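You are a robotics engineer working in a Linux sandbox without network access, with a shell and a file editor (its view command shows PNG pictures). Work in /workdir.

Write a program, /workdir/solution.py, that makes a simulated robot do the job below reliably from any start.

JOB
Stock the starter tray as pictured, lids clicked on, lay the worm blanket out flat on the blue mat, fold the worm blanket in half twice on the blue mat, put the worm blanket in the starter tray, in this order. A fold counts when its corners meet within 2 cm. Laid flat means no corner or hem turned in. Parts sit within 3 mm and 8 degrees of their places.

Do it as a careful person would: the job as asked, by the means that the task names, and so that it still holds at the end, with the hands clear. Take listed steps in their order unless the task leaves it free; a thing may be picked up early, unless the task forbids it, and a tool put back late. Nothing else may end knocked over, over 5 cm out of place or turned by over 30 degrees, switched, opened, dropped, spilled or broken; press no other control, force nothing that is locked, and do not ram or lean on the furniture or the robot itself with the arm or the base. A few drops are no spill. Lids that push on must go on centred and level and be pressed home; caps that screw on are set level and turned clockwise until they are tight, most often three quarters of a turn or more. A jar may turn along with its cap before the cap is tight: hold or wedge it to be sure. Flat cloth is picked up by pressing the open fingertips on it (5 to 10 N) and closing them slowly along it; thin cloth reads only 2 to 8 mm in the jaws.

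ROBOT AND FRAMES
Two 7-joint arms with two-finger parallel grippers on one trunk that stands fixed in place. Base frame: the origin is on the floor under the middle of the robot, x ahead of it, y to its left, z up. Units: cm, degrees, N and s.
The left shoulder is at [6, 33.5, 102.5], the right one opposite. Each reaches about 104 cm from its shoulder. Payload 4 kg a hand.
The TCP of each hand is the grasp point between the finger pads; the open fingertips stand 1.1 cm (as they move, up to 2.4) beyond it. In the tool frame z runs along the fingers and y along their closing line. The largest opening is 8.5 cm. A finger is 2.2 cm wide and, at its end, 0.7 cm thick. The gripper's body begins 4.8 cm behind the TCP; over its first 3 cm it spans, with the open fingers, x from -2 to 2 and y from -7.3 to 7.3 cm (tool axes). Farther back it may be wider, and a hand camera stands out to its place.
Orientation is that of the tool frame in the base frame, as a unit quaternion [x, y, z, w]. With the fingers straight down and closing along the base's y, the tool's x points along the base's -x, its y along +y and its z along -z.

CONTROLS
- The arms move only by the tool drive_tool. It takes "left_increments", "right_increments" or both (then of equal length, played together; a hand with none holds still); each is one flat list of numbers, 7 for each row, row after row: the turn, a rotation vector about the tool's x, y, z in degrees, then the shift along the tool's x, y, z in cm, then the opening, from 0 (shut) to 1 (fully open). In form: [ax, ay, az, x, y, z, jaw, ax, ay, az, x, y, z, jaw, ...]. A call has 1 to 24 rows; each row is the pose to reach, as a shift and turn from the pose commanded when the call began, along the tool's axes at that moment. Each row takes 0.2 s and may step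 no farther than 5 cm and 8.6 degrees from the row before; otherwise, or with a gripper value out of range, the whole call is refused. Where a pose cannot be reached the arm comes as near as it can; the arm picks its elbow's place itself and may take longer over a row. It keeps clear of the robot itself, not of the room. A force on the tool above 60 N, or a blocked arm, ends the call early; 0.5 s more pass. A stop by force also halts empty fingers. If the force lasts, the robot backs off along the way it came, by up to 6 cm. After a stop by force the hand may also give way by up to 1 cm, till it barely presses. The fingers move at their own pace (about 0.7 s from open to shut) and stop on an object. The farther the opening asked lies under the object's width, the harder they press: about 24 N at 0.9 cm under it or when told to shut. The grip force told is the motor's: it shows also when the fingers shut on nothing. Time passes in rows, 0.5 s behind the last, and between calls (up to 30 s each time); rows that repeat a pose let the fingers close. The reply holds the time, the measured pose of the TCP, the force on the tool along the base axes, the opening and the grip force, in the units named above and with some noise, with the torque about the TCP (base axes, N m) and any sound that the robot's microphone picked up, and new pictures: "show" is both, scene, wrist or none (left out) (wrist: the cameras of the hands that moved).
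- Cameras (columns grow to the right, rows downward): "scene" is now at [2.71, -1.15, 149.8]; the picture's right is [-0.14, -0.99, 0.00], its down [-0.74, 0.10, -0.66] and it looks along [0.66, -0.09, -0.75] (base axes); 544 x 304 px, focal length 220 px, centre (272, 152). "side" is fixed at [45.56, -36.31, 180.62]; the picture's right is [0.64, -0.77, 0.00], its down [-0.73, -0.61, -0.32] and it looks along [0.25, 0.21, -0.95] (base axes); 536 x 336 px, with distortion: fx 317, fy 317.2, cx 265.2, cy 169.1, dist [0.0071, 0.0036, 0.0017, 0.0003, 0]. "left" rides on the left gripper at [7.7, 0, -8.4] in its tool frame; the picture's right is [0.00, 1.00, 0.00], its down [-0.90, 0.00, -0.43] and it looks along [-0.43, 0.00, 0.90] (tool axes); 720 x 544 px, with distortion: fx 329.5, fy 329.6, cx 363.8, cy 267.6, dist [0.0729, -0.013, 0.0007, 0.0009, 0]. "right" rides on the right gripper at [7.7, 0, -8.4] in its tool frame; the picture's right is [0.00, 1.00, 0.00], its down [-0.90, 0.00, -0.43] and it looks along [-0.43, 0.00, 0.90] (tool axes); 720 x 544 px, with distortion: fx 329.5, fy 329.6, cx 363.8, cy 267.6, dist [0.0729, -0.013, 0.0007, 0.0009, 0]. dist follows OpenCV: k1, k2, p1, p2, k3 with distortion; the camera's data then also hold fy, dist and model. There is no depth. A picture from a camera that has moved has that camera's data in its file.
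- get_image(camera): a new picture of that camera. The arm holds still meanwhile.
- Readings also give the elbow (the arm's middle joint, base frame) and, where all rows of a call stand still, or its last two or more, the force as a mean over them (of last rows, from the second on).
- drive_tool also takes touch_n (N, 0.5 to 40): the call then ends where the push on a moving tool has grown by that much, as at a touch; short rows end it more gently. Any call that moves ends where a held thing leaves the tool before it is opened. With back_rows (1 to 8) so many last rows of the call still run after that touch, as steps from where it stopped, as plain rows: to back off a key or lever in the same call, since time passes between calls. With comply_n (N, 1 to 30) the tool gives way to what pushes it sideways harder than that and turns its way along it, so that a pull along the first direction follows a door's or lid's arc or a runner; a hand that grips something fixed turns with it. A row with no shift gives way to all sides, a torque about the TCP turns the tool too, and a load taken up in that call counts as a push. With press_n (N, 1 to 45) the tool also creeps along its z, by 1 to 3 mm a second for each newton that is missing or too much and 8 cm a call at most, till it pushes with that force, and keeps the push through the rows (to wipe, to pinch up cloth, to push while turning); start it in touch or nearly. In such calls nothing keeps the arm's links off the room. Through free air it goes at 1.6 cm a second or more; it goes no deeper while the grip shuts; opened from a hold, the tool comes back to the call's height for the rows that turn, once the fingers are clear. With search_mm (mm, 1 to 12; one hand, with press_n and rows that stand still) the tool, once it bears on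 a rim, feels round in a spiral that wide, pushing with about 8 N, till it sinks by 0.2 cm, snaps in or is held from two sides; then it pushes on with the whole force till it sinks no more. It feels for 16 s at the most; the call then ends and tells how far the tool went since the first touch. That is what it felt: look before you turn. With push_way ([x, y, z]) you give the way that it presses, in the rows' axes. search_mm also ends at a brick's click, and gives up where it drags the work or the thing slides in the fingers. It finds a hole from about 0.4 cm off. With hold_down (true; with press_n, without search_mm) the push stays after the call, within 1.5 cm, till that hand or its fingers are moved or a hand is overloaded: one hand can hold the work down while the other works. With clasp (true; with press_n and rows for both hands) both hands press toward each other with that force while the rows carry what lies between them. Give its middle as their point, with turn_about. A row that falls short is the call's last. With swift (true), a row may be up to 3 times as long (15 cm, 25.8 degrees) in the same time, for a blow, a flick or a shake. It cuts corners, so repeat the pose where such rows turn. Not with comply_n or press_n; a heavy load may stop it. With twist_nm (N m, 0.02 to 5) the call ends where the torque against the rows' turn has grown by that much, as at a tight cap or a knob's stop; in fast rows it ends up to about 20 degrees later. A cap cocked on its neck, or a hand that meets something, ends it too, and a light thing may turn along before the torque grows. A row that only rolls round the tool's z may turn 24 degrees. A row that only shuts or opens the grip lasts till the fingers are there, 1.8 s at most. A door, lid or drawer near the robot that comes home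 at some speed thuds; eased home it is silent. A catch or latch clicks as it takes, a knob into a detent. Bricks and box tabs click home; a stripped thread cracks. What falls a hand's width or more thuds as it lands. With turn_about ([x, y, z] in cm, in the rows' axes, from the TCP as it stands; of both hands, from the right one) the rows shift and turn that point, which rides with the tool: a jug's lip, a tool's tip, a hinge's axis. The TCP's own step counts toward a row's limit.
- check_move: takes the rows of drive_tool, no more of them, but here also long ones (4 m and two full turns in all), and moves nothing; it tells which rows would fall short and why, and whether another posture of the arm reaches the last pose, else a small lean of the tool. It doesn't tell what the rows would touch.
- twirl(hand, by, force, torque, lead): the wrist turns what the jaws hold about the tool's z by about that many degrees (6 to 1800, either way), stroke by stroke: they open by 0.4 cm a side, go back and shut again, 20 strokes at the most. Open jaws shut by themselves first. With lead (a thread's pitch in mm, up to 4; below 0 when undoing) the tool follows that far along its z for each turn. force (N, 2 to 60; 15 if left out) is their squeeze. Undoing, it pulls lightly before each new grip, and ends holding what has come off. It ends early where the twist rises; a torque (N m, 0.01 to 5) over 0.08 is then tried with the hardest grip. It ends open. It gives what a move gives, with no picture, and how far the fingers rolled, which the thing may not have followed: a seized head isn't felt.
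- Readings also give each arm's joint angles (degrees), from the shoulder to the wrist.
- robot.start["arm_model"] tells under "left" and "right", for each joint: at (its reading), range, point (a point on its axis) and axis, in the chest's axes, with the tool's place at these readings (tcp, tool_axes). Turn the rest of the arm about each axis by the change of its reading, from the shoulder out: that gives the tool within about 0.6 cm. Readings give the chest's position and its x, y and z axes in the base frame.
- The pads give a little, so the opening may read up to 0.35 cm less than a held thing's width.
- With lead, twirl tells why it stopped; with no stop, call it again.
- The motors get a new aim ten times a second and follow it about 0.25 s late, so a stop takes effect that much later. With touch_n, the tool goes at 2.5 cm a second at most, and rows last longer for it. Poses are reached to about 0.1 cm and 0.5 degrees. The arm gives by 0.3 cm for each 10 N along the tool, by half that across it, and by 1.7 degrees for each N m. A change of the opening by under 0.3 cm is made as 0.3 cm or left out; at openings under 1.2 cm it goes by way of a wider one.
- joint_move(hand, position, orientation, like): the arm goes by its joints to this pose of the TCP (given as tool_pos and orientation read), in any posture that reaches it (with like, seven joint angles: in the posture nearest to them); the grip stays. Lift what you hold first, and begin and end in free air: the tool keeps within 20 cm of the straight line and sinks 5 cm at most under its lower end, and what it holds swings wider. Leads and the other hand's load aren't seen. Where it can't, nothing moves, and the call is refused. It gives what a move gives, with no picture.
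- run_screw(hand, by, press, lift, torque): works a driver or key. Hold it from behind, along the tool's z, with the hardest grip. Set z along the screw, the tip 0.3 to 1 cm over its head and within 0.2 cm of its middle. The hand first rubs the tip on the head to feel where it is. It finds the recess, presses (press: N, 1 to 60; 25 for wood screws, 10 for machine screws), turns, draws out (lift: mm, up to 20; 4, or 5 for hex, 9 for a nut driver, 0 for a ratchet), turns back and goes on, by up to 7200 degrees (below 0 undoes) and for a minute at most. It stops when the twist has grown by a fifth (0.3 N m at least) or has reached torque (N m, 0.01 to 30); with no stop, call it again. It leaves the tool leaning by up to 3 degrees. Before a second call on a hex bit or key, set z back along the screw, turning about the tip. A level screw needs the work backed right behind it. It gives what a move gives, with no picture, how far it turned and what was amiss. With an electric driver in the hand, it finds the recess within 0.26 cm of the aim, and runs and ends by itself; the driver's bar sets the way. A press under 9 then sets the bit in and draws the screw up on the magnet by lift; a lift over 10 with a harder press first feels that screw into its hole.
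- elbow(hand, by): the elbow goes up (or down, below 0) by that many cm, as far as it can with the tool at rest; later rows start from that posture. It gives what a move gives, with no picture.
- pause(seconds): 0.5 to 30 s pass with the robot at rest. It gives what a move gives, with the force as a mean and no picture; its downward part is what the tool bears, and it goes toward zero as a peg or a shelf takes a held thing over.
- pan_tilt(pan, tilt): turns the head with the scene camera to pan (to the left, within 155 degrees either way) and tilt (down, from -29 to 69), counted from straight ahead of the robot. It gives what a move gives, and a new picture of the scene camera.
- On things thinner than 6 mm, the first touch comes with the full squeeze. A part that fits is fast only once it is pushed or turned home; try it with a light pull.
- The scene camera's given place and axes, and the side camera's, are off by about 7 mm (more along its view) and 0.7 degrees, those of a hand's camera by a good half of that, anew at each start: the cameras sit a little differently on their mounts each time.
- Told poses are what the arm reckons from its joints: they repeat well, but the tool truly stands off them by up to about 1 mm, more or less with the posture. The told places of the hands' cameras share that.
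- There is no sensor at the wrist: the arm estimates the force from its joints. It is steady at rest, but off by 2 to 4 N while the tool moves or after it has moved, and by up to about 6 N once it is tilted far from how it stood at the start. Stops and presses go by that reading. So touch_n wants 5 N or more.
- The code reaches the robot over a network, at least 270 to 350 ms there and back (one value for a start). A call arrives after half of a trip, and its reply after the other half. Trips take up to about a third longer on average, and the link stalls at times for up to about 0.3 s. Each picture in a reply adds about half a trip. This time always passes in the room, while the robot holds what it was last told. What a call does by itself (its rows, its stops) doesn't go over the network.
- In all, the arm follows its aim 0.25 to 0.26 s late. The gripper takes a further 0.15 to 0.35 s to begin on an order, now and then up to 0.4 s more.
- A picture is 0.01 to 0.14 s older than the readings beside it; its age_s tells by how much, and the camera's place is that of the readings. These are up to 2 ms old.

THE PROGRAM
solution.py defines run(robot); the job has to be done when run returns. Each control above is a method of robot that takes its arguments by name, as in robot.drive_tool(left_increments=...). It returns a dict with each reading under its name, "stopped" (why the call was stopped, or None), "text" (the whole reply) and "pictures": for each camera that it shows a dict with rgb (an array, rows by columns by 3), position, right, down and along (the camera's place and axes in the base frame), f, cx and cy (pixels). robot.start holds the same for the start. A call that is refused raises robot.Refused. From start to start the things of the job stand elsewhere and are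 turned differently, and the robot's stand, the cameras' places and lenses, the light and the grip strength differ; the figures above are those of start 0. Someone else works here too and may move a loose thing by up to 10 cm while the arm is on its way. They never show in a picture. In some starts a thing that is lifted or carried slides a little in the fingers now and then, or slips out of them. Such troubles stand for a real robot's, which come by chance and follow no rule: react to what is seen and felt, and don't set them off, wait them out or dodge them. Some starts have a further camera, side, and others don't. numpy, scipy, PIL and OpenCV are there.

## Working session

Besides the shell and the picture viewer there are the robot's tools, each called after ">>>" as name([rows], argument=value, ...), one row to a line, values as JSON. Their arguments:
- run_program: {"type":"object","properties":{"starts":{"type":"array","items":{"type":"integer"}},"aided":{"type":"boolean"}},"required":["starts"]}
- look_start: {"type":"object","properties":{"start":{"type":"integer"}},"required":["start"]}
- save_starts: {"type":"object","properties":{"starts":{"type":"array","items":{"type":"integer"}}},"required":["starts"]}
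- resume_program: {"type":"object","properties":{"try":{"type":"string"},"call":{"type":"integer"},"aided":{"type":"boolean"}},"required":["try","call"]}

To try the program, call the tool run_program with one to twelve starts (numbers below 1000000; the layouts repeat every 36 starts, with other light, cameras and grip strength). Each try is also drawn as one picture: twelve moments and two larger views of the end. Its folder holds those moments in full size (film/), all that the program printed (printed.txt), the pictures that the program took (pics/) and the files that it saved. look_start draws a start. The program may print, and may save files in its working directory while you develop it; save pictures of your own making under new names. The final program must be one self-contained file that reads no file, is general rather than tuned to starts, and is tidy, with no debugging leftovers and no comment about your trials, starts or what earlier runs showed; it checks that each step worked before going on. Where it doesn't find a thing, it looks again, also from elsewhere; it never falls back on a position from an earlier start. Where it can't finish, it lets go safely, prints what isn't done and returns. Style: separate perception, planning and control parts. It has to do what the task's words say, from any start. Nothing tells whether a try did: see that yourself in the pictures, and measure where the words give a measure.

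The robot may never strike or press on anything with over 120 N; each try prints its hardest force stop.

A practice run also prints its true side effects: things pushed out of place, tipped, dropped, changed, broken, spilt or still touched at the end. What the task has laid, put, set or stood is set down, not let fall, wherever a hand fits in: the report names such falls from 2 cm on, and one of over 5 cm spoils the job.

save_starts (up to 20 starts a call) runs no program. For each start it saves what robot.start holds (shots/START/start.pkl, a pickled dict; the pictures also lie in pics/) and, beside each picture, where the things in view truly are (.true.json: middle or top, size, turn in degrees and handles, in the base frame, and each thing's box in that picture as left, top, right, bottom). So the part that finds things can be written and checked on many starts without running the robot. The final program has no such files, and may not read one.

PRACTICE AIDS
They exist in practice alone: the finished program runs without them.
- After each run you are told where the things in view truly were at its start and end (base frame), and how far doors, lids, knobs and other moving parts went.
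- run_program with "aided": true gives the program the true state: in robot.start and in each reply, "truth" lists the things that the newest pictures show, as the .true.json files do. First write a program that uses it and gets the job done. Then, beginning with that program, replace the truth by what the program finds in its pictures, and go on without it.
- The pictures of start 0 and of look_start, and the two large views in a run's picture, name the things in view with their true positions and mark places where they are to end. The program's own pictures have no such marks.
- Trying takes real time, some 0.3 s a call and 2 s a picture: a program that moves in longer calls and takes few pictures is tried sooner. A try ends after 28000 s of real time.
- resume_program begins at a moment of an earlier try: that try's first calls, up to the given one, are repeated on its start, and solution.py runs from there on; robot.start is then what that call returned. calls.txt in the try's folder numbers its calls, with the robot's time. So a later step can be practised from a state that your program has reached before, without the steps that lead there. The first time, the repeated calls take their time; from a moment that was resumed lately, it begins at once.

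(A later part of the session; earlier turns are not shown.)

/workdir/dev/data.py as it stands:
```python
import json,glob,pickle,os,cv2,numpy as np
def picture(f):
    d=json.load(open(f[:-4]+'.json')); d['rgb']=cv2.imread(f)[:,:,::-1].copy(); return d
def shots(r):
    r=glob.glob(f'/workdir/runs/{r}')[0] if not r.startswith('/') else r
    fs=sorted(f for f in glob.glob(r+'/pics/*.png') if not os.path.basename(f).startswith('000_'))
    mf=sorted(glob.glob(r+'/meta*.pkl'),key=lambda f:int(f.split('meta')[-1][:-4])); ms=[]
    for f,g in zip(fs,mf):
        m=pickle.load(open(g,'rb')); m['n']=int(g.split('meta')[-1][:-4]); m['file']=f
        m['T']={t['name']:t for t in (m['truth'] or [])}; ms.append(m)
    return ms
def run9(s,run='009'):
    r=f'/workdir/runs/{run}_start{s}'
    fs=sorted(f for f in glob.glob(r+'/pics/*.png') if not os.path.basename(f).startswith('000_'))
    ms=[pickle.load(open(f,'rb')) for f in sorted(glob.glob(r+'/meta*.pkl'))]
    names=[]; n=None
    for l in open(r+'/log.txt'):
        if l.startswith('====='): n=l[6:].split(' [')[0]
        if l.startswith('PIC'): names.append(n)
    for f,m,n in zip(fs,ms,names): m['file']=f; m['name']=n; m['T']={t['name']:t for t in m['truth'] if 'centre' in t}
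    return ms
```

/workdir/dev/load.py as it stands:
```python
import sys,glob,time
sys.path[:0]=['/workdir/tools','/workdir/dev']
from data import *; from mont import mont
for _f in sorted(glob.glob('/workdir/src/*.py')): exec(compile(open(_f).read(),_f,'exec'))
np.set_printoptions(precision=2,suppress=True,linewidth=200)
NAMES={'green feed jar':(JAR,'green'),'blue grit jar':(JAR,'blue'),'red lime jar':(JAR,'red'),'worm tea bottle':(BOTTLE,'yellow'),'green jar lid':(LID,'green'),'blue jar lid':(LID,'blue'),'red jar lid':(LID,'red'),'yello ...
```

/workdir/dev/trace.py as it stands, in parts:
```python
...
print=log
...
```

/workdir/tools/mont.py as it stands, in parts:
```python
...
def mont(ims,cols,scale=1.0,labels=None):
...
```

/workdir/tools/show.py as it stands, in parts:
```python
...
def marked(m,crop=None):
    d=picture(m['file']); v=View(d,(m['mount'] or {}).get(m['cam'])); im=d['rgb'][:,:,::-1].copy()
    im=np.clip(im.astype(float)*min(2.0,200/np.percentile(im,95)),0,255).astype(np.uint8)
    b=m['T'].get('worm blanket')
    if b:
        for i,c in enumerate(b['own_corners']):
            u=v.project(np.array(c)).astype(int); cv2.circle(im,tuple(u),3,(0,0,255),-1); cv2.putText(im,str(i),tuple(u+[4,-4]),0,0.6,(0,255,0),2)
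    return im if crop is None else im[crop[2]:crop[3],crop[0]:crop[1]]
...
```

```bash
cd /workdir; for s in 48 49 50 53 54 55 56 57 58 59; do echo == $s; grep -E "^@ (VAR|held|breadth|FOLD_AGAIN|laid)|trouble" runs/031_start$s/log.txt | awk '/FOLD_AGAIN/{p=1} p{print} /laid/{p=0}' | cut -c1-220 | head -14; done; cat tools/show.py; cat exp/v31.py; cat dev/trace.py
```

```text
== 48
@ FOLD_AGAIN t523 call 205
@ held l[69.1 12.8 74.5] w0.24 r[ 51.5 -22.  101.4] w8.52
@ breadth 25.2
@ held l[69.1 12.8 75.8] w0.24 r[69.1 -2.7 74.4] w0.4
@ laid l[59.9 12.8 75.1] w0.24 r[60.1 -2.8 75.2] w0.2
@ FOLD_AGAIN t904 call 354
@ held l[69.5 14.  74.4] w0.24 r[ 51.5 -22.  101.5] w8.52
@ breadth 26.7
@ held l[69.4 14.  75.5] w0.24 r[69.5 -2.3 74.4] w0.4
@ laid l[59.9 14.1 75.2] w0.24 r[60.  -2.5 75.3] w0.2
== 49
@ FOLD_AGAIN t487 call 174
@ held l[69.3 13.4 74.8] w0.31 r[ 51.5 -21.9 101.4] w8.53
@ breadth 24.9
@ held l[69.3 13.4 76.1] w0.31 r[69.3 -2.2 74.5] w0.68
@ laid l[60.1 13.6 75.2] w0.37 r[60.2 -2.3 75.5] w0.19
== 50
@ FOLD_AGAIN t428 call 158
@ held l[69.1 13.8 74.5] w0.23 r[ 51.6 -21.9 101.3] w8.5
@ breadth 27.2
trouble: the lower layer was not caught
@ VAR plain False
@ FOLD_AGAIN t470 call 178
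trouble: the blanket does not lie as it should
@ held l[77.  10.8 75.2] w0.23 r[ 51.6 -22.  101.3] w8.46
@ held l[ 62.   27.8 102. ] w0.23 r[55.2 10.4 74.5] w0.31
@ held l[61.2  3.1 74.8] w0.23 r[ 62.  -17.2 102.1] w0.31
@ laid l[56.5 25.8 75.5] w0.23 r[ 56.4 -14.2  75.5] w0.31
== 53
@ FOLD_AGAIN t393 call 149
@ held l[69.2 13.6 74.4] w0.25 r[ 51.5 -21.9 101.4] w8.53
@ breadth 26.5
@ held l[69.2 13.6 75.7] w0.25 r[69.2 -2.2 74.4] w0.25
@ laid l[60.  13.7 75.2] w0.25 r[60.2 -2.2 75.2] w0.19
== 54
@ FOLD_AGAIN t916 call 337
@ held l[68.8 13.5 74.6] w0.27 r[ 51.6 -22.  101.4] w8.53
@ breadth 25.4
@ held l[68.9 13.5 75.9] w0.27 r[68.2 -2.1 74.7] w0.31
@ laid l[60.1 13.6 75.2] w0.27 r[60.2 -2.3 75.4] w0.37
== 55
@ FOLD_AGAIN t905 call 337
@ held l[69.2 13.7 74.5] w0.2 r[ 51.5 -21.9 101.4] w8.52
@ breadth 27.6
trouble: the lower layer was not caught
@ VAR plain False
@ FOLD_AGAIN t947 call 357
@ held l[69.3 13.4 74.5] w0.2 r[ 51.5 -21.9 101.4] w8.52
@ breadth 27.0
trouble: the lower layer was not caught
@ VAR plain True
@ FOLD_AGAIN t992 call 380
trouble: the blanket does not lie as it should
@ held l[77.5  9.6 74.8] w0.2 r[ 51.6 -21.9 101.5] w8.52
@ held l[ 61.9  28.  102.2] w0.2 r[65.3  9.6 74.4] w0.24
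== 56
@ FOLD_AGAIN t406 call 144
@ held l[69.9 13.5 74.4] w0.24 r[ 51.6 -22.  101.4] w8.49
@ breadth 27.3
trouble: the lower layer was not caught
@ VAR plain False
@ FOLD_AGAIN t456 call 164
@ held l[70.2 13.  74.4] w0.33 r[ 51.6 -22.  101.4] w8.49
@ breadth 24.6
@ held l[70.2 13.  75.6] w0.33 r[69.2 -2.9 75. ] w0.24
@ laid l[60.  13.1 75. ] w0.33 r[60.  -3.  75.1] w0.24
@ FOLD_AGAIN t1183 call 441
trouble: the blanket does not lie as it should
@ held l[ 51.6  31.8 101.3] w8.49 r[66.2 12.3 75.2] w0.21
== 57
@ FOLD_AGAIN t620 call 221
@ held l[69.4 13.7 74.5] w0.21 r[ 51.6 -22.  101.4] w8.53
@ breadth 28.1
trouble: the lower layer was not caught
@ VAR plain False
@ FOLD_AGAIN t667 call 241
@ held l[69.7 13.4 74.7] w0.21 r[ 51.7 -21.9 101.5] w8.53
@ breadth 24.7
@ held l[69.7 13.4 76. ] w0.21 r[69.3 -2.3 74.5] w0.32
@ laid l[60.1 13.6 75.2] w0.21 r[60.  -2.3 75.1] w0.23
@ FOLD_AGAIN t1016 call 374
@ held l[69.7 13.9 74.5] w0.21 r[ 51.5 -21.9 101.4] w8.53
@ breadth 27.9
trouble: the lower layer was not caught
== 58
@ FOLD_AGAIN t384 call 141
@ held l[69.  13.4 74.6] w0.37 r[ 51.5 -22.  101.4] w8.53
@ breadth 25.4
@ held l[69.  13.4 75.9] w0.37 r[68.7 -2.9 74.7] w0.37
@ laid l[60.  13.5 75.2] w0.37 r[60.1 -3.  75.1] w0.41
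== 59
@ FOLD_AGAIN t276 call 103
@ held l[69.2 13.  74.7] w0.41 r[ 51.6 -22.  101.5] w8.52
@ breadth 25.4
@ held l[69.2 13.1 76. ] w0.41 r[69.3 -2.4 74.4] w0.19
@ laid l[60.  13.2 75. ] w0.41 r[60.  -2.4 75.3] w0.19
@ FOLD_AGAIN t607 call 223
@ held l[69.3 13.8 74.5] w0.24 r[ 51.6 -22.  101.4] w8.52
@ breadth 27.7
trouble: the lower layer was not caught
@ VAR plain False
@ FOLD_AGAIN t648 call 243
trouble: the corners of the first fold would not meet
@ held l[77.7  9.2 74.9] w0.19 r[ 51.6 -22.  101.4] w8.52
trouble: stopped in row 2 (right hand): the held thing left the tool
# show.py run start pattern first count cols scale [crop] -> v/a.png ; marks true blanket corners
exec(open('/workdir/dev/load.py').read())
import re
def marked(m,crop=None):
    d=picture(m['file']); v=View(d,(m['mount'] or {}).get(m['cam'])); im=d['rgb'][:,:,::-1].copy()
    im=np.clip(im.astype(float)*min(2.0,200/np.percentile(im,95)),0,255).astype(np.uint8)
    b=m['T'].get('worm blanket')
    if b:
        for i,c in enumerate(b['own_corners']):
            u=v.project(np.array(c)).astype(int); cv2.circle(im,tuple(u),3,(0,0,255),-1); cv2.putText(im,str(i),tuple(u+[4,-4]),0,0.6,(0,255,0),2)
    return im if crop is None else im[crop[2]:crop[3],crop[0]:crop[1]]
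def pick(run,s,pat): return [m for m in shots(f'{run}_start{s}') if re.search(pat,m['who']+' '+m['cam'])]
if __name__=='__main__':
    run,ss,pat,sl,cols,scale=sys.argv[1:7]; crop=[int(x) for x in sys.argv[7].split(',')] if len(sys.argv)>7 else None
    ims=[];lab=[]
    for s in ss.split(','):
        ms=pick(run,s,pat); ms=eval(f'ms[{sl}]') if ':' in sl else [ms[int(i)] for i in sl.split(',') if -len(ms)<=int(i)<len(ms)]
        for m in ms: ims.append(marked(m,crop)); lab.append(f"s{s} #{m['n']} {m['cam'][0]} {m['who'].split('<')[0]}")
    cv2.imwrite('v/a.png',mont(ims,int(cols),float(scale),lab))
import random
def main(robot):
    rng=random.Random(int(100*robot.start["left_tool_pos"][0])+31); G=globals()
    Stocker.stock=(lambda s:s.find_tray()) if 'mock' not in __import__('os').getcwd() else Stocker.stock
    turn_=[rng.random()<0.5]
    def before(s):
        turn_[0]=not turn_[0]; G['PLAIN']=turn_[0]; log('@ VAR plain',G['PLAIN'])
    watch(Folder,'fold_again',before=before)
    watch(Folder,'lay',before=lambda s,l:s.done in(2,3) and [s.arms.look(h,close=True) for h in HANDS])
    t=Trace(robot); _run(t); note(t.arms,'END')
    while t.folder.done==4 and 'mock' not in __import__('os').getcwd():
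        t.folder.done=t.folder.openings=t.folder.body=0; t.folder.work(); log('done'); note(t.arms,'END')

# ---------------- DEV TRACE
import builtins,sys,pickle,time as _time
np.set_printoptions(precision=2,suppress=True,linewidth=220)
_L=open('log.txt','w')
def log(*a): builtins.print(*a,file=_L,flush=True)
print=log
def _who():
    f=sys._getframe(2); o=[]
    while f and len(o)<3:
        n=f.f_code.co_name
        if n not in('_drive','move','go','look','<lambda>','attempt','rise','view_from','press_down','grip','call','shift','slide','wrapped','step','remaining_steps','<dictcomp>','<listcomp>'): o.append(f'{n}:{f.f_lineno}' if not o else n)
        if n=='run': break
        f=f.f_back
    return '<'.join(o)
LIMIT=4300
_run=run
def truth(rep,name='worm blanket'):
    for t in rep.get('truth',[]):
        if t['name']==name: return t
class Trace:
    def __init__(s,r): s.r=r; s.start=r.start; s.Refused=r.Refused; s.n=0; s.t0=_time.time(); s.last=r.start; s.arms=None; s.truth=r.start
    def __getattr__(s,name):
        def call(**kw):
            if _time.time()-s.t0>LIMIT: raise SystemError('out of time')
            s.n+=1; rep=getattr(s.r,name)(**kw); who=_who()
            if name=='check_move':
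                log(f'{s.n} CHECK {who}',rep['text'][:200].replace('\n',' / ')); return rep
            if rep.get('truth'): s.truth=rep
            b=truth(rep); bs=''
            if b and (b['own_corners'],b['lies_open'])!=s.__dict__.get('b'): s.b=(b['own_corners'],b['lies_open']); bs=f" | B {b['own_corners']} open {b['lies_open']} top {b['top_z']}"
            if name=='get_image':
                log(f'{s.n} PIC {who} {kw["camera"]}'+bs)
                pickle.dump(dict(who=who,cam=kw['camera'],truth=rep.get('truth'),mount=s.arms and s.arms.mount),open('meta%03d.pkl'%s.n,'wb'))
                return rep
            s.last=rep; hs=[h for h in HANDS if h+'_increments' in kw or kw.get('hand')==h]
            o=' '.join(f"{h[0]}{np.array(rep[h+'_tool_pos'])} F{np.round(rep[h+'_wrist_force']).astype(int)} w{rep[h+'_gripper_width']} g{rep[h+'_grip_force']:.0f}" for h in hs)
            opt={k:v for k,v in kw.items() if k in('touch_n','press_n','search_mm','swift')}
            extra=[l for l in rep['text'].split('\n') if not l.startswith(('t:','left_','right_','chest','head','stopped','left joints','right joints'))]
            log(f"{s.n} t{rep['t']:.0f}/{_time.time()-s.t0:.0f} {who} {opt or ''} {o}",('STOP '+rep['stopped'][:110].split(';')[0]) if rep['stopped'] else '',('TEXT '+' / '.join(extra)[:260]) if extra else '',bs)
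            if name=='drive_tool' and not rep['stopped'] and 'press_n' not in kw:
                for h in hs:
                    R=Rotation.from_quat(s.prev[h+'_orientation']).as_matrix() if 'prev' in s.__dict__ else None
                    if R is not None:
                        e=dist(np.array(s.prev[h+'_tool_pos'])+R@kw[h+'_increments'][-4:-1],rep[h+'_tool_pos'])
                        if e>0.7: log('   SHORT',h,round(e,1),rep[h+'_joint angles'])
            s.prev=rep
            return rep
        return call
def which(robot):
    K=[(52.85,12.69),(44.82,10.34),(51.49,17.3),(43.72,14.29),(43.27,15.67),(53.64,8.77),(44.62,11.04),(50.53,20.01),(53.75,8.04),(45.02,9.46),(43.84,13.92),(52.65,13.62)]
    return int(np.argmin(np.linalg.norm(np.array(K)-robot.start['left_tool_pos'][:2],axis=1)))
def note(arms,tag):
    b=truth(arms.robot.truth)
    if not b: return log('TRUE',tag,'none')
    c=np.array(b['own_corners']); e=[dist(c[i],c[j]) for i,j in((0,1),(1,2),(2,3),(3,0),(0,2),(1,3))]
    log('TRUE',tag,b['own_corners'],'open',b['lies_open'],'top',b['top_z'],'dist',np.round(e,1).tolist())
    return c
def begin(robot):
    t=Trace(robot); a=Arms(t); t.arms=a; return a

def watch(cls,name,before=None,after=None):
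    f=getattr(cls,name)
    def wrapped(s,*a,**k):
        if before: before(s,*a,**k)
        r=f(s,*a,**k)
        if after: after(s,r,*a,**k)
        return r
    setattr(cls,name,wrapped)
def _desc(o):
    if o is None: return 'none'
    sh=Sheet(o); r=lambda x:np.round(x,1).tolist(); b=truth(_R[0].truth) if _R else None; t=''
    if b and o.cover>0.7:
        c=np.array(b['own_corners']); c=c[dist(c[:,None,:2],sh.frame).argmin(0)]; t=f" true {r(dist(c[:,:2],sh.frame))} tin {r(o.depth(c[:,:2]))} z {r(c[:,2]-74.3)}"
    return f"cover {o.cover:.3f} len {r(sh.lengths())} skew {np.ptp(dist(sh.frame[:2],sh.frame[2:])):.1f} gap {r([np.linalg.norm(sh.notch(l)[1]) for l in (sh.lines,sh.whole_lines())])} mis {r([sh.misfit(z) for z in (FLAT,HALVED,QUARTERED)])} at {r(o.centre)} {sh.angle:.0f}"+t
_R=[]
def _p(p): return f"{p.hand[0]} {p.kind} {np.round(p.place,1)} in {heading(p.inward):.0f} d{p.depth} yaw {wrap(p.yaw):.0f} op{p.opening} f{p.force}"
def _t(s): return f"t{s.arms.state['t']:.0f}"
def _toes(s): return ' '.join(f"{h[0]}{np.round(s.arms.toe(h),1)} w{s.arms.width(h)}" for h in HANDS)
watch(Arms,'__init__',after=lambda s,r,robot:(setattr(robot,'arms',s),_R.append(robot)))
watch(Stocker,'stock',after=lambda s,r:log('@ STOCKED',_t(s),s.filled))
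watch(ClothHands,'find_mat',after=lambda s,r:log('@ MAT',s.mat,s.arms.mount,s.stocker.rings,s.stocker.table))
for _n in('survey','survey_bay'): watch(ClothHands,_n,after=lambda s,r,n=_n:(note(s.arms,n),log('@ SEEN',_t(s),_desc(r))))
watch(ClothHands,'aim',before=lambda s,P:log('@ aim',' | '.join(map(_p,P.values()))))
watch(ClothHands,'close_on',before=lambda s,P:log('@ close',' | '.join(str(np.round(p.place,1)) for p in P.values())),after=lambda s,r,P:(log('@ held',_toes(s)),note(s.arms,'pinched')))
watch(ClothHands,'tauten',after=lambda s,r,*a:log('@ taut %.1f'%s.held_bar().span,_toes(s),[np.round(s.arms.state[h+'_wrist_force']) for h in HANDS]))
watch(ClothHands,'lay',after=lambda s,r,*a:(note(s.arms,'laid'),log('@ laid',_toes(s))))
watch(Folder,'show_tail',after=lambda s,r,h:(log('@ TAIL',h,np.round(r[0].place,1),'flaw %.1f length %.1f'%(r[0].flaw,r[1]),_toes(s)),note(s.arms,'tail')))
for _n in('open_up','spread','fold_across','fold_again','pack','back_off'): watch(Folder,_n,before=lambda s,*a,n=_n:log('@',n.upper(),_t(s),'call',s.arms.robot.n,*((a[1],) if n=='spread' else ())))
_kind=['']
def _named(n):
    f=globals()[n]
    def g(*a):
        r=f(*a); _kind[0]=n[5:]
        if n=='plan_unrolling': _kind[0]+='_over' if a[3] else '_under'
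        if n=='plan_dressing': log('@ gap %.2f'%r[0],np.round(r[1].shift,1))
        return r
    globals()[n]=g
for _n in('plan_wipe','plan_unrolling','plan_dressing'): _named(_n)
watch(ClothHands,'stroke',before=lambda s,S:log('@ STROKE',_t(s),'call',s.arms.robot.n,_kind[0],' '.join(f'{h[0]}{np.round(k.place,1)}by{np.round(k.shift,1)}' for h,k in S.items())))
watch(Outline,'setback',after=lambda s,r,*a:log('@ setback %.1f'%r))
watch(Outline,'upper_hems',after=lambda s,r,*a:log('@ upper',[(np.round(a.place).tolist(),np.round(b.place).tolist(),round(300/d)) for a,b,d in r]))
watch(BlanketFinder,'edge',after=lambda s,r,v,p,i:log('@ edge',np.round(p,2),'->',r))
watch(ClothHands,'unpinch',before=lambda s,h:log('@ unpinch',_toes(s)))
watch(Folder,'__init__',after=lambda s,r,a,st:setattr(a.robot,'folder',s))
watch(BlanketFinder,'breadth',after=lambda s,r,*a:log('@ breadth %.1f'%r))

def run(robot):
    import traceback
    try: main(robot)
    except Exception: log(traceback.format_exc()); builtins.print('CRASH',traceback.format_exc().strip().split('\n')[-1])
```

```bash
cd /workdir; for s in 48 49 50 53 54 55 56 57 58 59; do echo == $s; grep -E "^@ (VAR|held|breadth|FOLD_AGAIN|laid|aim|close|edge)|trouble" runs/031_start$s/log.txt | awk '/VAR/{p=1} p{print} /laid|trouble/{p=0}' | grep -v "^@ close" | cut -c1-120 | awk '/VAR/{printf "\n%s ", $4} /aim/{printf "[%s %s] ", $3,$10} /held/{for(i=1;i<=NF;i++) if($i ~ /^w/) printf "%s ", $i} /breadth/{printf "b%s ",$3} /trouble/{printf "!"}'; echo; done; python tools/show.py 031 48,49,50,53,54,55,56,57,58,59 'take_both_hems' '0:4' 6 0.42
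```

```text
== 48

False [l yaw] w0.24 w8.52 b25.2 [r d1.3] w0.24 w0.4 
True [l yaw] w0.24 w8.52 b26.7 [r yaw] w0.24 w0.4 
== 49

False [l yaw] w0.31 w8.53 b24.9 [r yaw] w0.31 w0.68 
== 50

True [l yaw] w0.23 w8.5 b27.2 !
False !
== 53

True [l yaw] w0.25 w8.53 b26.5 [r yaw] w0.25 w0.25 
== 54

False [l yaw] w0.27 w8.53 b25.4 [r yaw] w0.27 w0.31 
== 55

True [l yaw] w0.2 w8.52 b27.6 !
False [l yaw] w0.2 w8.52 b27.0 !
True !
== 56

True [l yaw] w0.24 w8.49 b27.3 !
False [l yaw] w0.33 w8.49 b24.6 [r yaw] w0.33 w0.24 
True !
== 57

True [l yaw] w0.21 w8.53 b28.1 !
False [l yaw] w0.21 w8.53 b24.7 [r yaw] w0.21 w0.32 
True [l yaw] w0.21 w8.53 b27.9 !
False [l yaw] w0.27 w8.48 b24.5 [r yaw] 
== 58

False [l yaw] w0.37 w8.53 b25.4 [r yaw] w0.37 w0.37 
== 59

False [l yaw] w0.41 w8.52 b25.4 [r yaw] w0.41 w0.19 
True [l yaw] w0.24 w8.52 b27.7 !
False !
```

View /workdir/v/a.png

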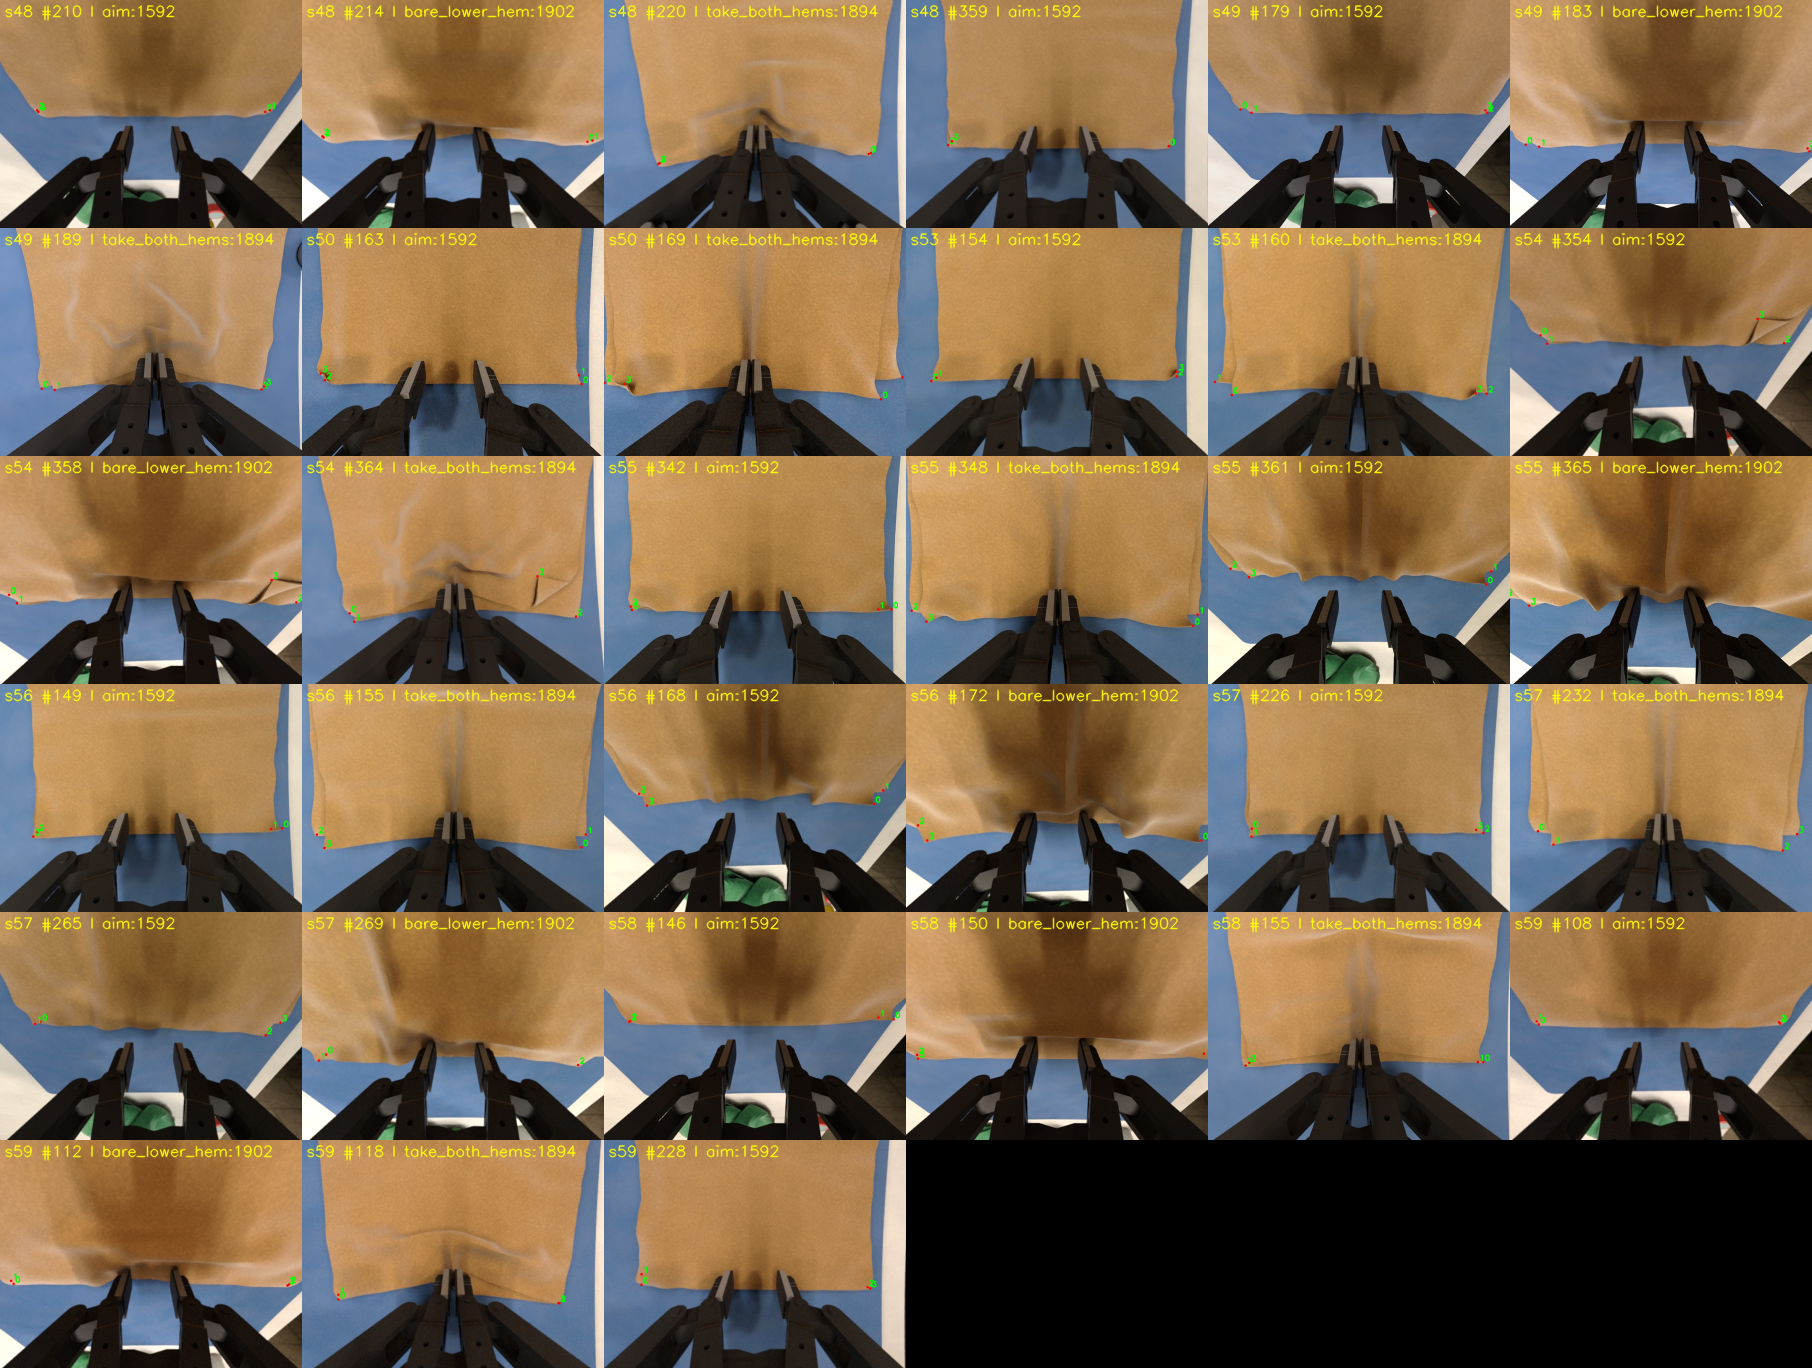

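```bash
cd /workdir; cat tools/common.py; python - <<'E'
exec(open('/workdir/dev/load.py').read())
for s in (48,49,59):
    print(s,[(m['n'],m['who'],m['cam']) for m in shots(f'031_start{s}') if 100<m['n']<240 and ('fold_again' in m['who'] or 'pack' in m['who'] or 'lambda' in m['who'] or 'listcomp' in m['who'])])
E
```

```text
import sys; sys.argv=['x']
exec(open('/workdir/tools/show.py').read().split("if __name__")[0])
from numpy import array
def scene(run,s):
    l=[x for x in open(f'/workdir/runs/{run}_start{s}/log.txt').read().replace('\n       ',' ').split('\n') if x.startswith('@ MAT')][0]
    l=l.replace('np.float64','')
    mat=eval(re.search(r'Mat\(.*?z=[^)]*\)+',l).group(0)); rings=eval(re.search(r"\} (\{.*\})",l).group(1))
    return mat,rings
def view(m): return View(picture(m['file']),m['mount'].get(m['cam']))
48 [(208, 'survey:1567<dressed_half<fold_again', 'left'), (210, 'aim:1592<take_both_hems<fold_again', 'left'), (214, 'bare_lower_hem:1902<take_both_hems<fold_again', 'left'), (220, 'take_both_hems:1894<fold_again<work', 'left'), (222, 'aim:1592<take<fold_again', 'right'), (227, 'fold_again:1916<work<run', 'left'), (228, 'fold_again:1916<work<run', 'right'), (235, 'follow_tray:1341<pack<work', 'right'), (238, 'survey:1567<pack<work', 'left')]
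49 [(177, 'survey:1567<dressed_half<fold_again', 'left'), (179, 'aim:1592<take_both_hems<fold_again', 'left'), (183, 'bare_lower_hem:1902<take_both_hems<fold_again', 'left'), (189, 'take_both_hems:1894<fold_again<work', 'left'), (191, 'aim:1592<take<fold_again', 'right'), (196, 'fold_again:1916<work<run', 'left'), (197, 'fold_again:1916<work<run', 'right'), (204, 'follow_tray:1341<pack<work', 'right'), (207, 'survey:1567<pack<work', 'left'), (209, 'aim:1592<take<pack', 'left'), (210, 'aim:1592<take<pack', 'right'), (215, 'pack:1924<work<run', 'left'), (216, 'pack:1924<work<run', 'right'), (224, 'survey_bay:1577<pack<work', 'right')]
59 [(106, 'survey:1567<dressed_half<fold_again', 'left'), (108, 'aim:1592<take_both_hems<fold_again', 'left'), (112, 'bare_lower_hem:1902<take_both_hems<fold_again', 'left'), (118, 'take_both_hems:1894<fold_again<work', 'left'), (120, 'aim:1592<take<fold_again', 'right'), (125, 'fold_again:1916<work<run', 'left'), (126, 'fold_again:1916<work<run', 'right'), (133, 'follow_tray:1341<pack<work', 'right'), (136, 'survey:1567<pack<work', 'left'), (226, 'survey:1567<dressed_half<fold_again', 'left'), (228, 'aim:1592<take_both_hems<fold_again', 'left'), (234, 'take_both_hems:1894<fold_again<work', 'left')]
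```

```bash
cd /workdir; cat > /tmp/m1.py <<'E'
exec(open('/workdir/tools/common.py').read())
ims=[];lab=[]
for s,ns in ((48,(222,227,228,238)),(49,(191,196,197,207)),(59,(120,125,126,136)),(58,None)):
    S=shots(f'031_start{s}')
    if ns is None:
        a=[m['n'] for m in S if 'fold_again' in m['who']]; ns=a[-3:]+[[m['n'] for m in S if m['who'].startswith('survey:1567<pack')][0]]
    for n in ns:
        m=[m for m in S if m['n']==n][0]; ims.append(marked(m)); lab.append(f"s{s} #{n} {m['cam']}")
cv2.imwrite('v/a.png',mont(ims,4,0.66,lab))
E
python /tmp/m1.py
```

```text
(no output)
```

View /workdir/v/a.png

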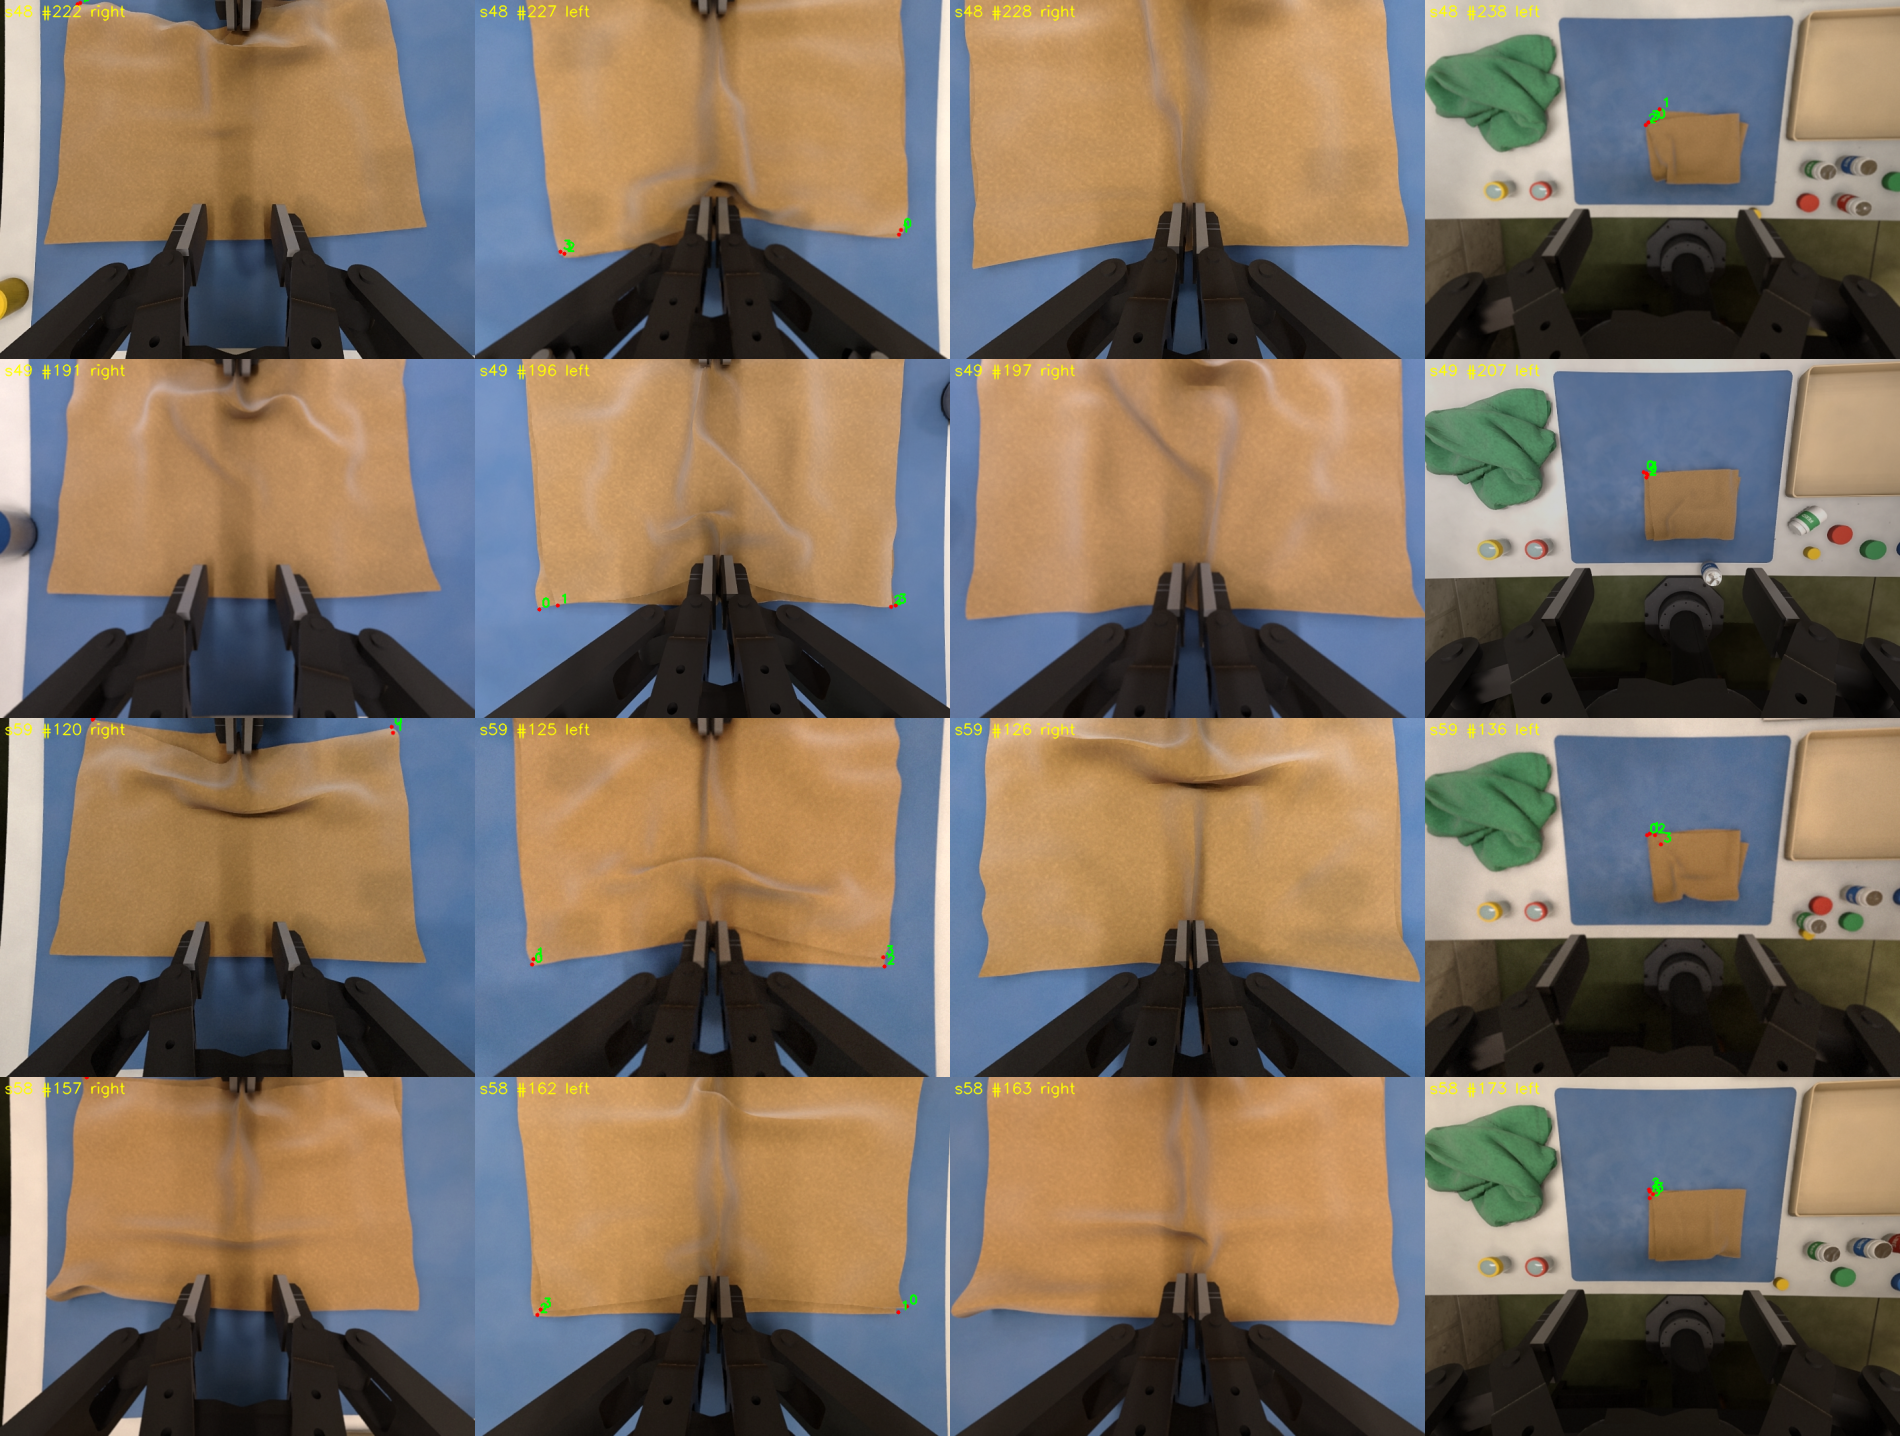

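```bash
cd /workdir; python tools/offs.py 030 36,37,38,40,41,42,44,45,46,47 2>&1 | grep -v dress | cut -c1-230; ls exp
```

```text
36 flat t961 cover 1.000 len [27.0, 37.2, 27.2, 37.3] skew 0.6 gap [0.2, 0.1, 0.1, 0.0, 0.1, 0.1, 0.1, 0.1] mis [0.4, 18.8, 18.8] at [68.8, 8.3] -0
    laid 0.51 0.2 far [+0.2 -0.1 -0.8] near [-0.1 -0.1 -0.1] | l0.2 r0.2  len [27.4, 18.6, 27.6, 18.7] mis [18.6, 0.4, 13.7]
    laid 0.25 1.7 FL[+0.3 -0.4]z0.8 FR[-0.6 +0.6]z0.6 NR[+0.8 -0.4]z0.0 NL[-0.6 +0.2]z0.1 | l0.31 b25.7 l0.31 r0.2  len [14.2, 18.5, 13.4, 18.8] mis [18.7, 13.9, 1.0]
    laid 0.26 1.6 FL[+0.7 -0.8]z0.8 FR[-0.4 +0.1]z0.6 NR[-0.0 +0.6]z0.4 NL[-0.1 +0.2]z0.2 | l0.28 r0.31  len [15.8, 20.4, 15.9, 17.8] mis [19.4, 11.5, 3.2]
37 flat t800 cover 0.987 len [26.7, 37.1, 27.1, 37.1] skew 0.9 gap [0.2, 0.5, 0.1, 0.3, 0.2, 0.2, 0.2, 0.1] mis [0.6, 18.6, 18.6] at [69.0, 11.3] 3
    laid 0.51 1.1 far [+1.0 -0.4 -0.4] near [-0.5 +0.2 -1.5] | l0.24 r0.24  len [28.1, 18.7, 27.7, 18.4] mis [18.8, 0.8, 14.2]
    laid 0.26 1.9 FL[-0.4 -0.4]z1.0 FR[+1.0 +0.2]z0.9 NR[+0.3 +0.2]z0.1 NL[-0.9 +0.1]z0.0 | l0.24 b25.5 l0.24 r0.2  len [14.6, 18.5, 14.3, 18.6] mis [18.7, 13.0, 1.5]
    laid 0.27 3.1 FL[-0.9 +0.4]z2.0 FR[+1.4 +0.3]z1.5 NR[+1.1 -0.1]z0.9 NL[-1.6 -0.5]z0.2 | l0.37 r0.51  len [16.4, 18.3, 16.0, 18.7] mis [18.9, 11.3, 2.5]
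38 flat t889 cover 0.991 len [26.8, 37.8, 27.4, 36.7] skew 0.9 gap [0.7, 0.5, 0.7, 0.7, 0.5, 0.2, 0.1, 0.7] mis [0.7, 19.3, 19.3] at [69.3, 9.8] 0
    laid 0.52 3.4 far [+1.5 -0.1 +0.2] near [+1.7 +2.9 -1.3] | l0.24 r0.36  len [29.3, 19.7, 27.8, 18.3] mis [18.9, 2.1, 15.4]
    laid 0.26 2.5 FL[-0.7 -0.2]z1.0 FR[-0.3 +0.9]z1.1 NR[+1.7 -0.7]z1.0 NL[-0.6 +0.1]z0.0 | l0.27 b24.7 l0.24 r0.27  len [15.4, 18.4, 13.9, 19.0] mis [18.8, 13.4, 1.8]
    laid 0.26 1.4 FL[+0.1 -0.1]z1.9 FR[+0.5 +0.4]z1.4 NR[+0.1 +0.0]z0.6 NL[-0.7 -0.4]z0.2 | l0.48 r0.51  len [16.9, 18.7, 16.6, 19.0] mis [18.5, 10.7, 3.2]
40 flat t1242 cover 0.980 len [26.9, 37.3, 26.4, 37.0] skew 0.9 gap [0.0, 0.6, 0.0, 0.1, 0.2, 0.5, 0.2, 0.2] mis [0.8, 18.8, 18.8] at [69.7, 10.4] 6
    laid 0.49 1.5 far [+0.2 -0.8 -1.6] near [-0.4 +1.4 -1.6] | l0.23 r0.19  len [27.2, 18.5, 27.3, 18.4] mis [18.8, 0.5, 13.4]
41 flat t959 cover 0.998 len [27.3, 37.3, 27.4, 37.3] skew 0.1 gap [1.1, 0.1, 0.2, 0.9, 0.5, 0.1, 1.0, 0.9] mis [1.2, 18.8, 18.8] at [68.6, 9.1] -0
    laid 0.5 1.6 far [+0.8 -1.4 -0.5] near [-0.3 +0.7 -1.5] | l0.23 r0.23  len [27.1, 18.6, 27.6, 18.7] mis [18.6, 0.5, 13.7]
    laid 0.26 3.4 FL[+0.2 -0.8]z0.8 FR[+0.8 -0.4]z0.5 NR[+0.9 -0.3]z0.3 NL[-1.9 +1.6]z0.0 | l0.23 b25.2 l0.23 r0.59  len [13.9, 17.8, 13.3, 20.9] mis [19.4, 14.0, 2.4]
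    laid 0.25 5.4 FL[+0.1 +2.7]z0.2 FR[+0.2 -2.3]z0.4 NR[-0.2 -2.7]z0.2 NL[-0.1 +2.3]z0.3 | l0.2 r0.43  len [15.4, 19.4, 16.4, 19.0] mis [18.2, 11.9, 3.3]
42 flat t544 cover 1.008 len [27.4, 37.3, 27.1, 37.6] skew 0.1 gap [0.0, 0.0, 0.3, 0.1, 0.1, 0.1, 0.1, 0.1] mis [0.4, 19.1, 19.1] at [69.7, 9.0] -0
    laid 0.5 1.1 far [+0.9 -0.6 -0.7] near [+0.6 -0.1 -0.9] | l0.22 r0.22  len [28.1, 18.7, 27.5, 18.7] mis [18.5, 0.8, 14.2]
    laid 0.25 1.3 FL[+0.1 -0.5]z1.3 FR[+0.6 +0.5]z0.7 NR[-0.1 +0.2]z0.0 NL[-0.5 -0.2]z0.0 | l0.29 b25.1 l0.29 r0.25  len [13.7, 18.4, 14.0, 18.9] mis [18.8, 13.6, 0.4]
    laid 0.27 0.9 FL[+0.1 -0.4]z1.9 FR[+0.2 +0.3]z0.5 NR[+0.1 +0.0]z0.2 NL[-0.6 +0.1]z0.2 | l0.47 r0.29  len [16.1, 18.8, 16.3, 18.4] mis [18.8, 11.2, 2.7]
44 flat t624 cover 1.006 len [27.3, 37.3, 27.3, 37.3] skew 0.0 gap [0.2, 0.1, 0.1, 0.0, 0.1, 0.1, 0.1, 0.1] mis [0.2, 18.8, 18.8] at [68.8, 9.1] -2
    laid 0.5 0.4 far [+0.2 +0.4 -0.9] near [+0.3 +0.0 -1.6] | l0.65 r0.19  len [27.7, 18.7, 27.7, 18.6] mis [18.6, 0.4, 13.8]
    laid 0.26 3.8 FL[+0.0 +0.2]z0.5 FR[-1.8 +1.6]z0.0 NR[+0.8 -1.2]z1.2 NL[+0.9 -0.5]z0.0 | l0.17 b24.9 l0.17 r0.19  len [14.3, 17.6, 13.8, 20.8] mis [19.6, 13.5, 2.4]
    laid 0.26 1.9 FL[-0.7 +0.7]z1.0 FR[-0.5 +0.8]z0.2 NR[+0.5 -0.8]z1.5 NL[+0.7 -0.6]z0.2 | l0.36 r0.29  len [16.3, 17.9, 16.2, 19.8] mis [19.3, 11.1, 2.9]
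44 flat t1435 cover 1.009 len [27.3, 37.3, 27.5, 37.2] skew 0.2 gap [0.0, 0.1, 0.1, 0.0, 0.2, 0.1, 0.2, 0.1] mis [0.4, 18.8, 18.8] at [69.8, 9.6] 0
    laid 0.5 1.1 far [+1.0 -0.5 -0.7] near [+0.5 -0.1 -0.9] | l0.24 r0.24  len [27.9, 18.6, 27.6, 18.6] mis [18.6, 0.6, 14.0]
45 flat t468 cover 1.007 len [27.4, 37.1, 27.4, 37.2] skew 0.3 gap [0.0, 0.3, 0.1, 0.0, 0.1, 0.2, 0.1, 0.1] mis [0.2, 18.7, 18.7] at [69.6, 9.9] -1
    laid 0.5 0.4 far [-0.2 -0.1 -0.5] near [-0.4 -0.1 -0.1] | l0.24 r0.24  len [27.8, 18.7, 27.5, 18.7] mis [18.5, 0.5, 13.9]
    laid 0.24 1.5 FL[-0.0 +0.6]z0.7 FR[+0.8 -0.3]z0.1 NR[+0.0 -0.1]z0.2 NL[-0.8 -0.3]z0.0 | l0.24 b24.9 l0.24 r0.2  len [13.5, 17.8, 13.8, 19.0] mis [19.4, 13.8, 1.1]
    laid 0.25 1.6 FL[-0.5 +0.6]z0.9 FR[+0.7 -0.2]z0.3 NR[+0.6 +0.1]z0.2 NL[-0.9 -0.5]z0.2 | l0.36 r0.48  len [15.0, 17.8, 15.6, 18.6] mis [19.4, 12.3, 2.2]
45 flat t1130 cover 1.004 len [27.1, 37.5, 27.6, 36.9] skew 0.2 gap [0.0, 0.0, 0.2, 1.2, 0.1, 0.1, 0.3, 0.6] mis [1.0, 19.0, 19.0] at [68.8, 10.0] 1
    laid 0.51 1.0 far [-0.2 -1.0 +0.0] near [-0.2 -0.4 -0.8] | l0.24 r0.24  len [27.2, 18.8, 27.8, 18.7] mis [18.5, 0.5, 13.9]
    laid 0.26 1.7 FL[+0.1 +0.9]z0.9 FR[+0.3 +0.5]z1.1 NR[+0.3 -0.7]z0.1 NL[-0.6 -0.6]z0.0 | l0.28 b25.2 l0.28 r0.2  len [13.6, 17.7, 14.4, 20.4] mis [19.5, 13.7, 1.9]
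45 flat t1632 cover 1.010 len [27.4, 37.3, 27.4, 37.3] skew 0.0 gap [0.1, 0.0, 0.0, 0.6, 0.1, 0.1, 0.1, 0.1] mis [0.5, 18.8, 18.8] at [68.9, 9.6] 1
    laid 0.51 1.3 far [-0.8 -1.0 -0.5] near [-0.3 -0.2 -1.0] | l0.24 r0.24  len [27.3, 18.8, 27.6, 18.7] mis [18.5, 0.3, 13.7]
46 flat t869 cover 1.002 len [27.2, 36.5, 27.4, 37.8] skew 1.0 gap [0.1, 0.2, 0.0, 0.5, 0.1, 0.1, 0.2, 0.1] mis [0.7, 19.3, 19.3] at [69.9, 9.9] 1
    laid 0.5 1.1 far [-0.5 -0.1 +0.0] near [-0.4 -1.0 -0.2] | l0.2 r0.31  len [27.9, 18.7, 27.6, 18.5] mis [18.7, 1.0, 14.0]
    laid 0.26 1.5 FL[-0.3 +0.0]z0.9 FR[+0.7 +0.0]z0.8 NR[+0.2 +0.5]z0.0 NL[-0.7 -0.5]z0.1 | l0.28 b24.8 l0.28 r0.2  len [15.2, 18.1, 13.8, 19.2] mis [19.1, 13.5, 1.4]
    laid 0.26 1.5 FL[+0.2 +0.0]z0.9 FR[+0.5 +0.1]z0.8 NR[+0.1 +0.2]z0.2 NL[-0.9 -0.4]z0.2 | l0.39 r0.36  len [16.2, 18.5, 15.9, 18.6] mis [18.7, 11.4, 2.6]
all.py
c1.py
e1.py
e2.py
e3.py
e4.py
e5.py
e6.py
e7.py
f0.py
f1.py
f2.py
f2b.py
f3.py
f4.py
f5.py
f6.py
f7.py
flat1.py
g0.py
g1.py
g2.py
g3.py
g4.py
lib0.py
lib1.py
q1.py
q2.py
s1.py
v25.py
v30.py
v31.py
```

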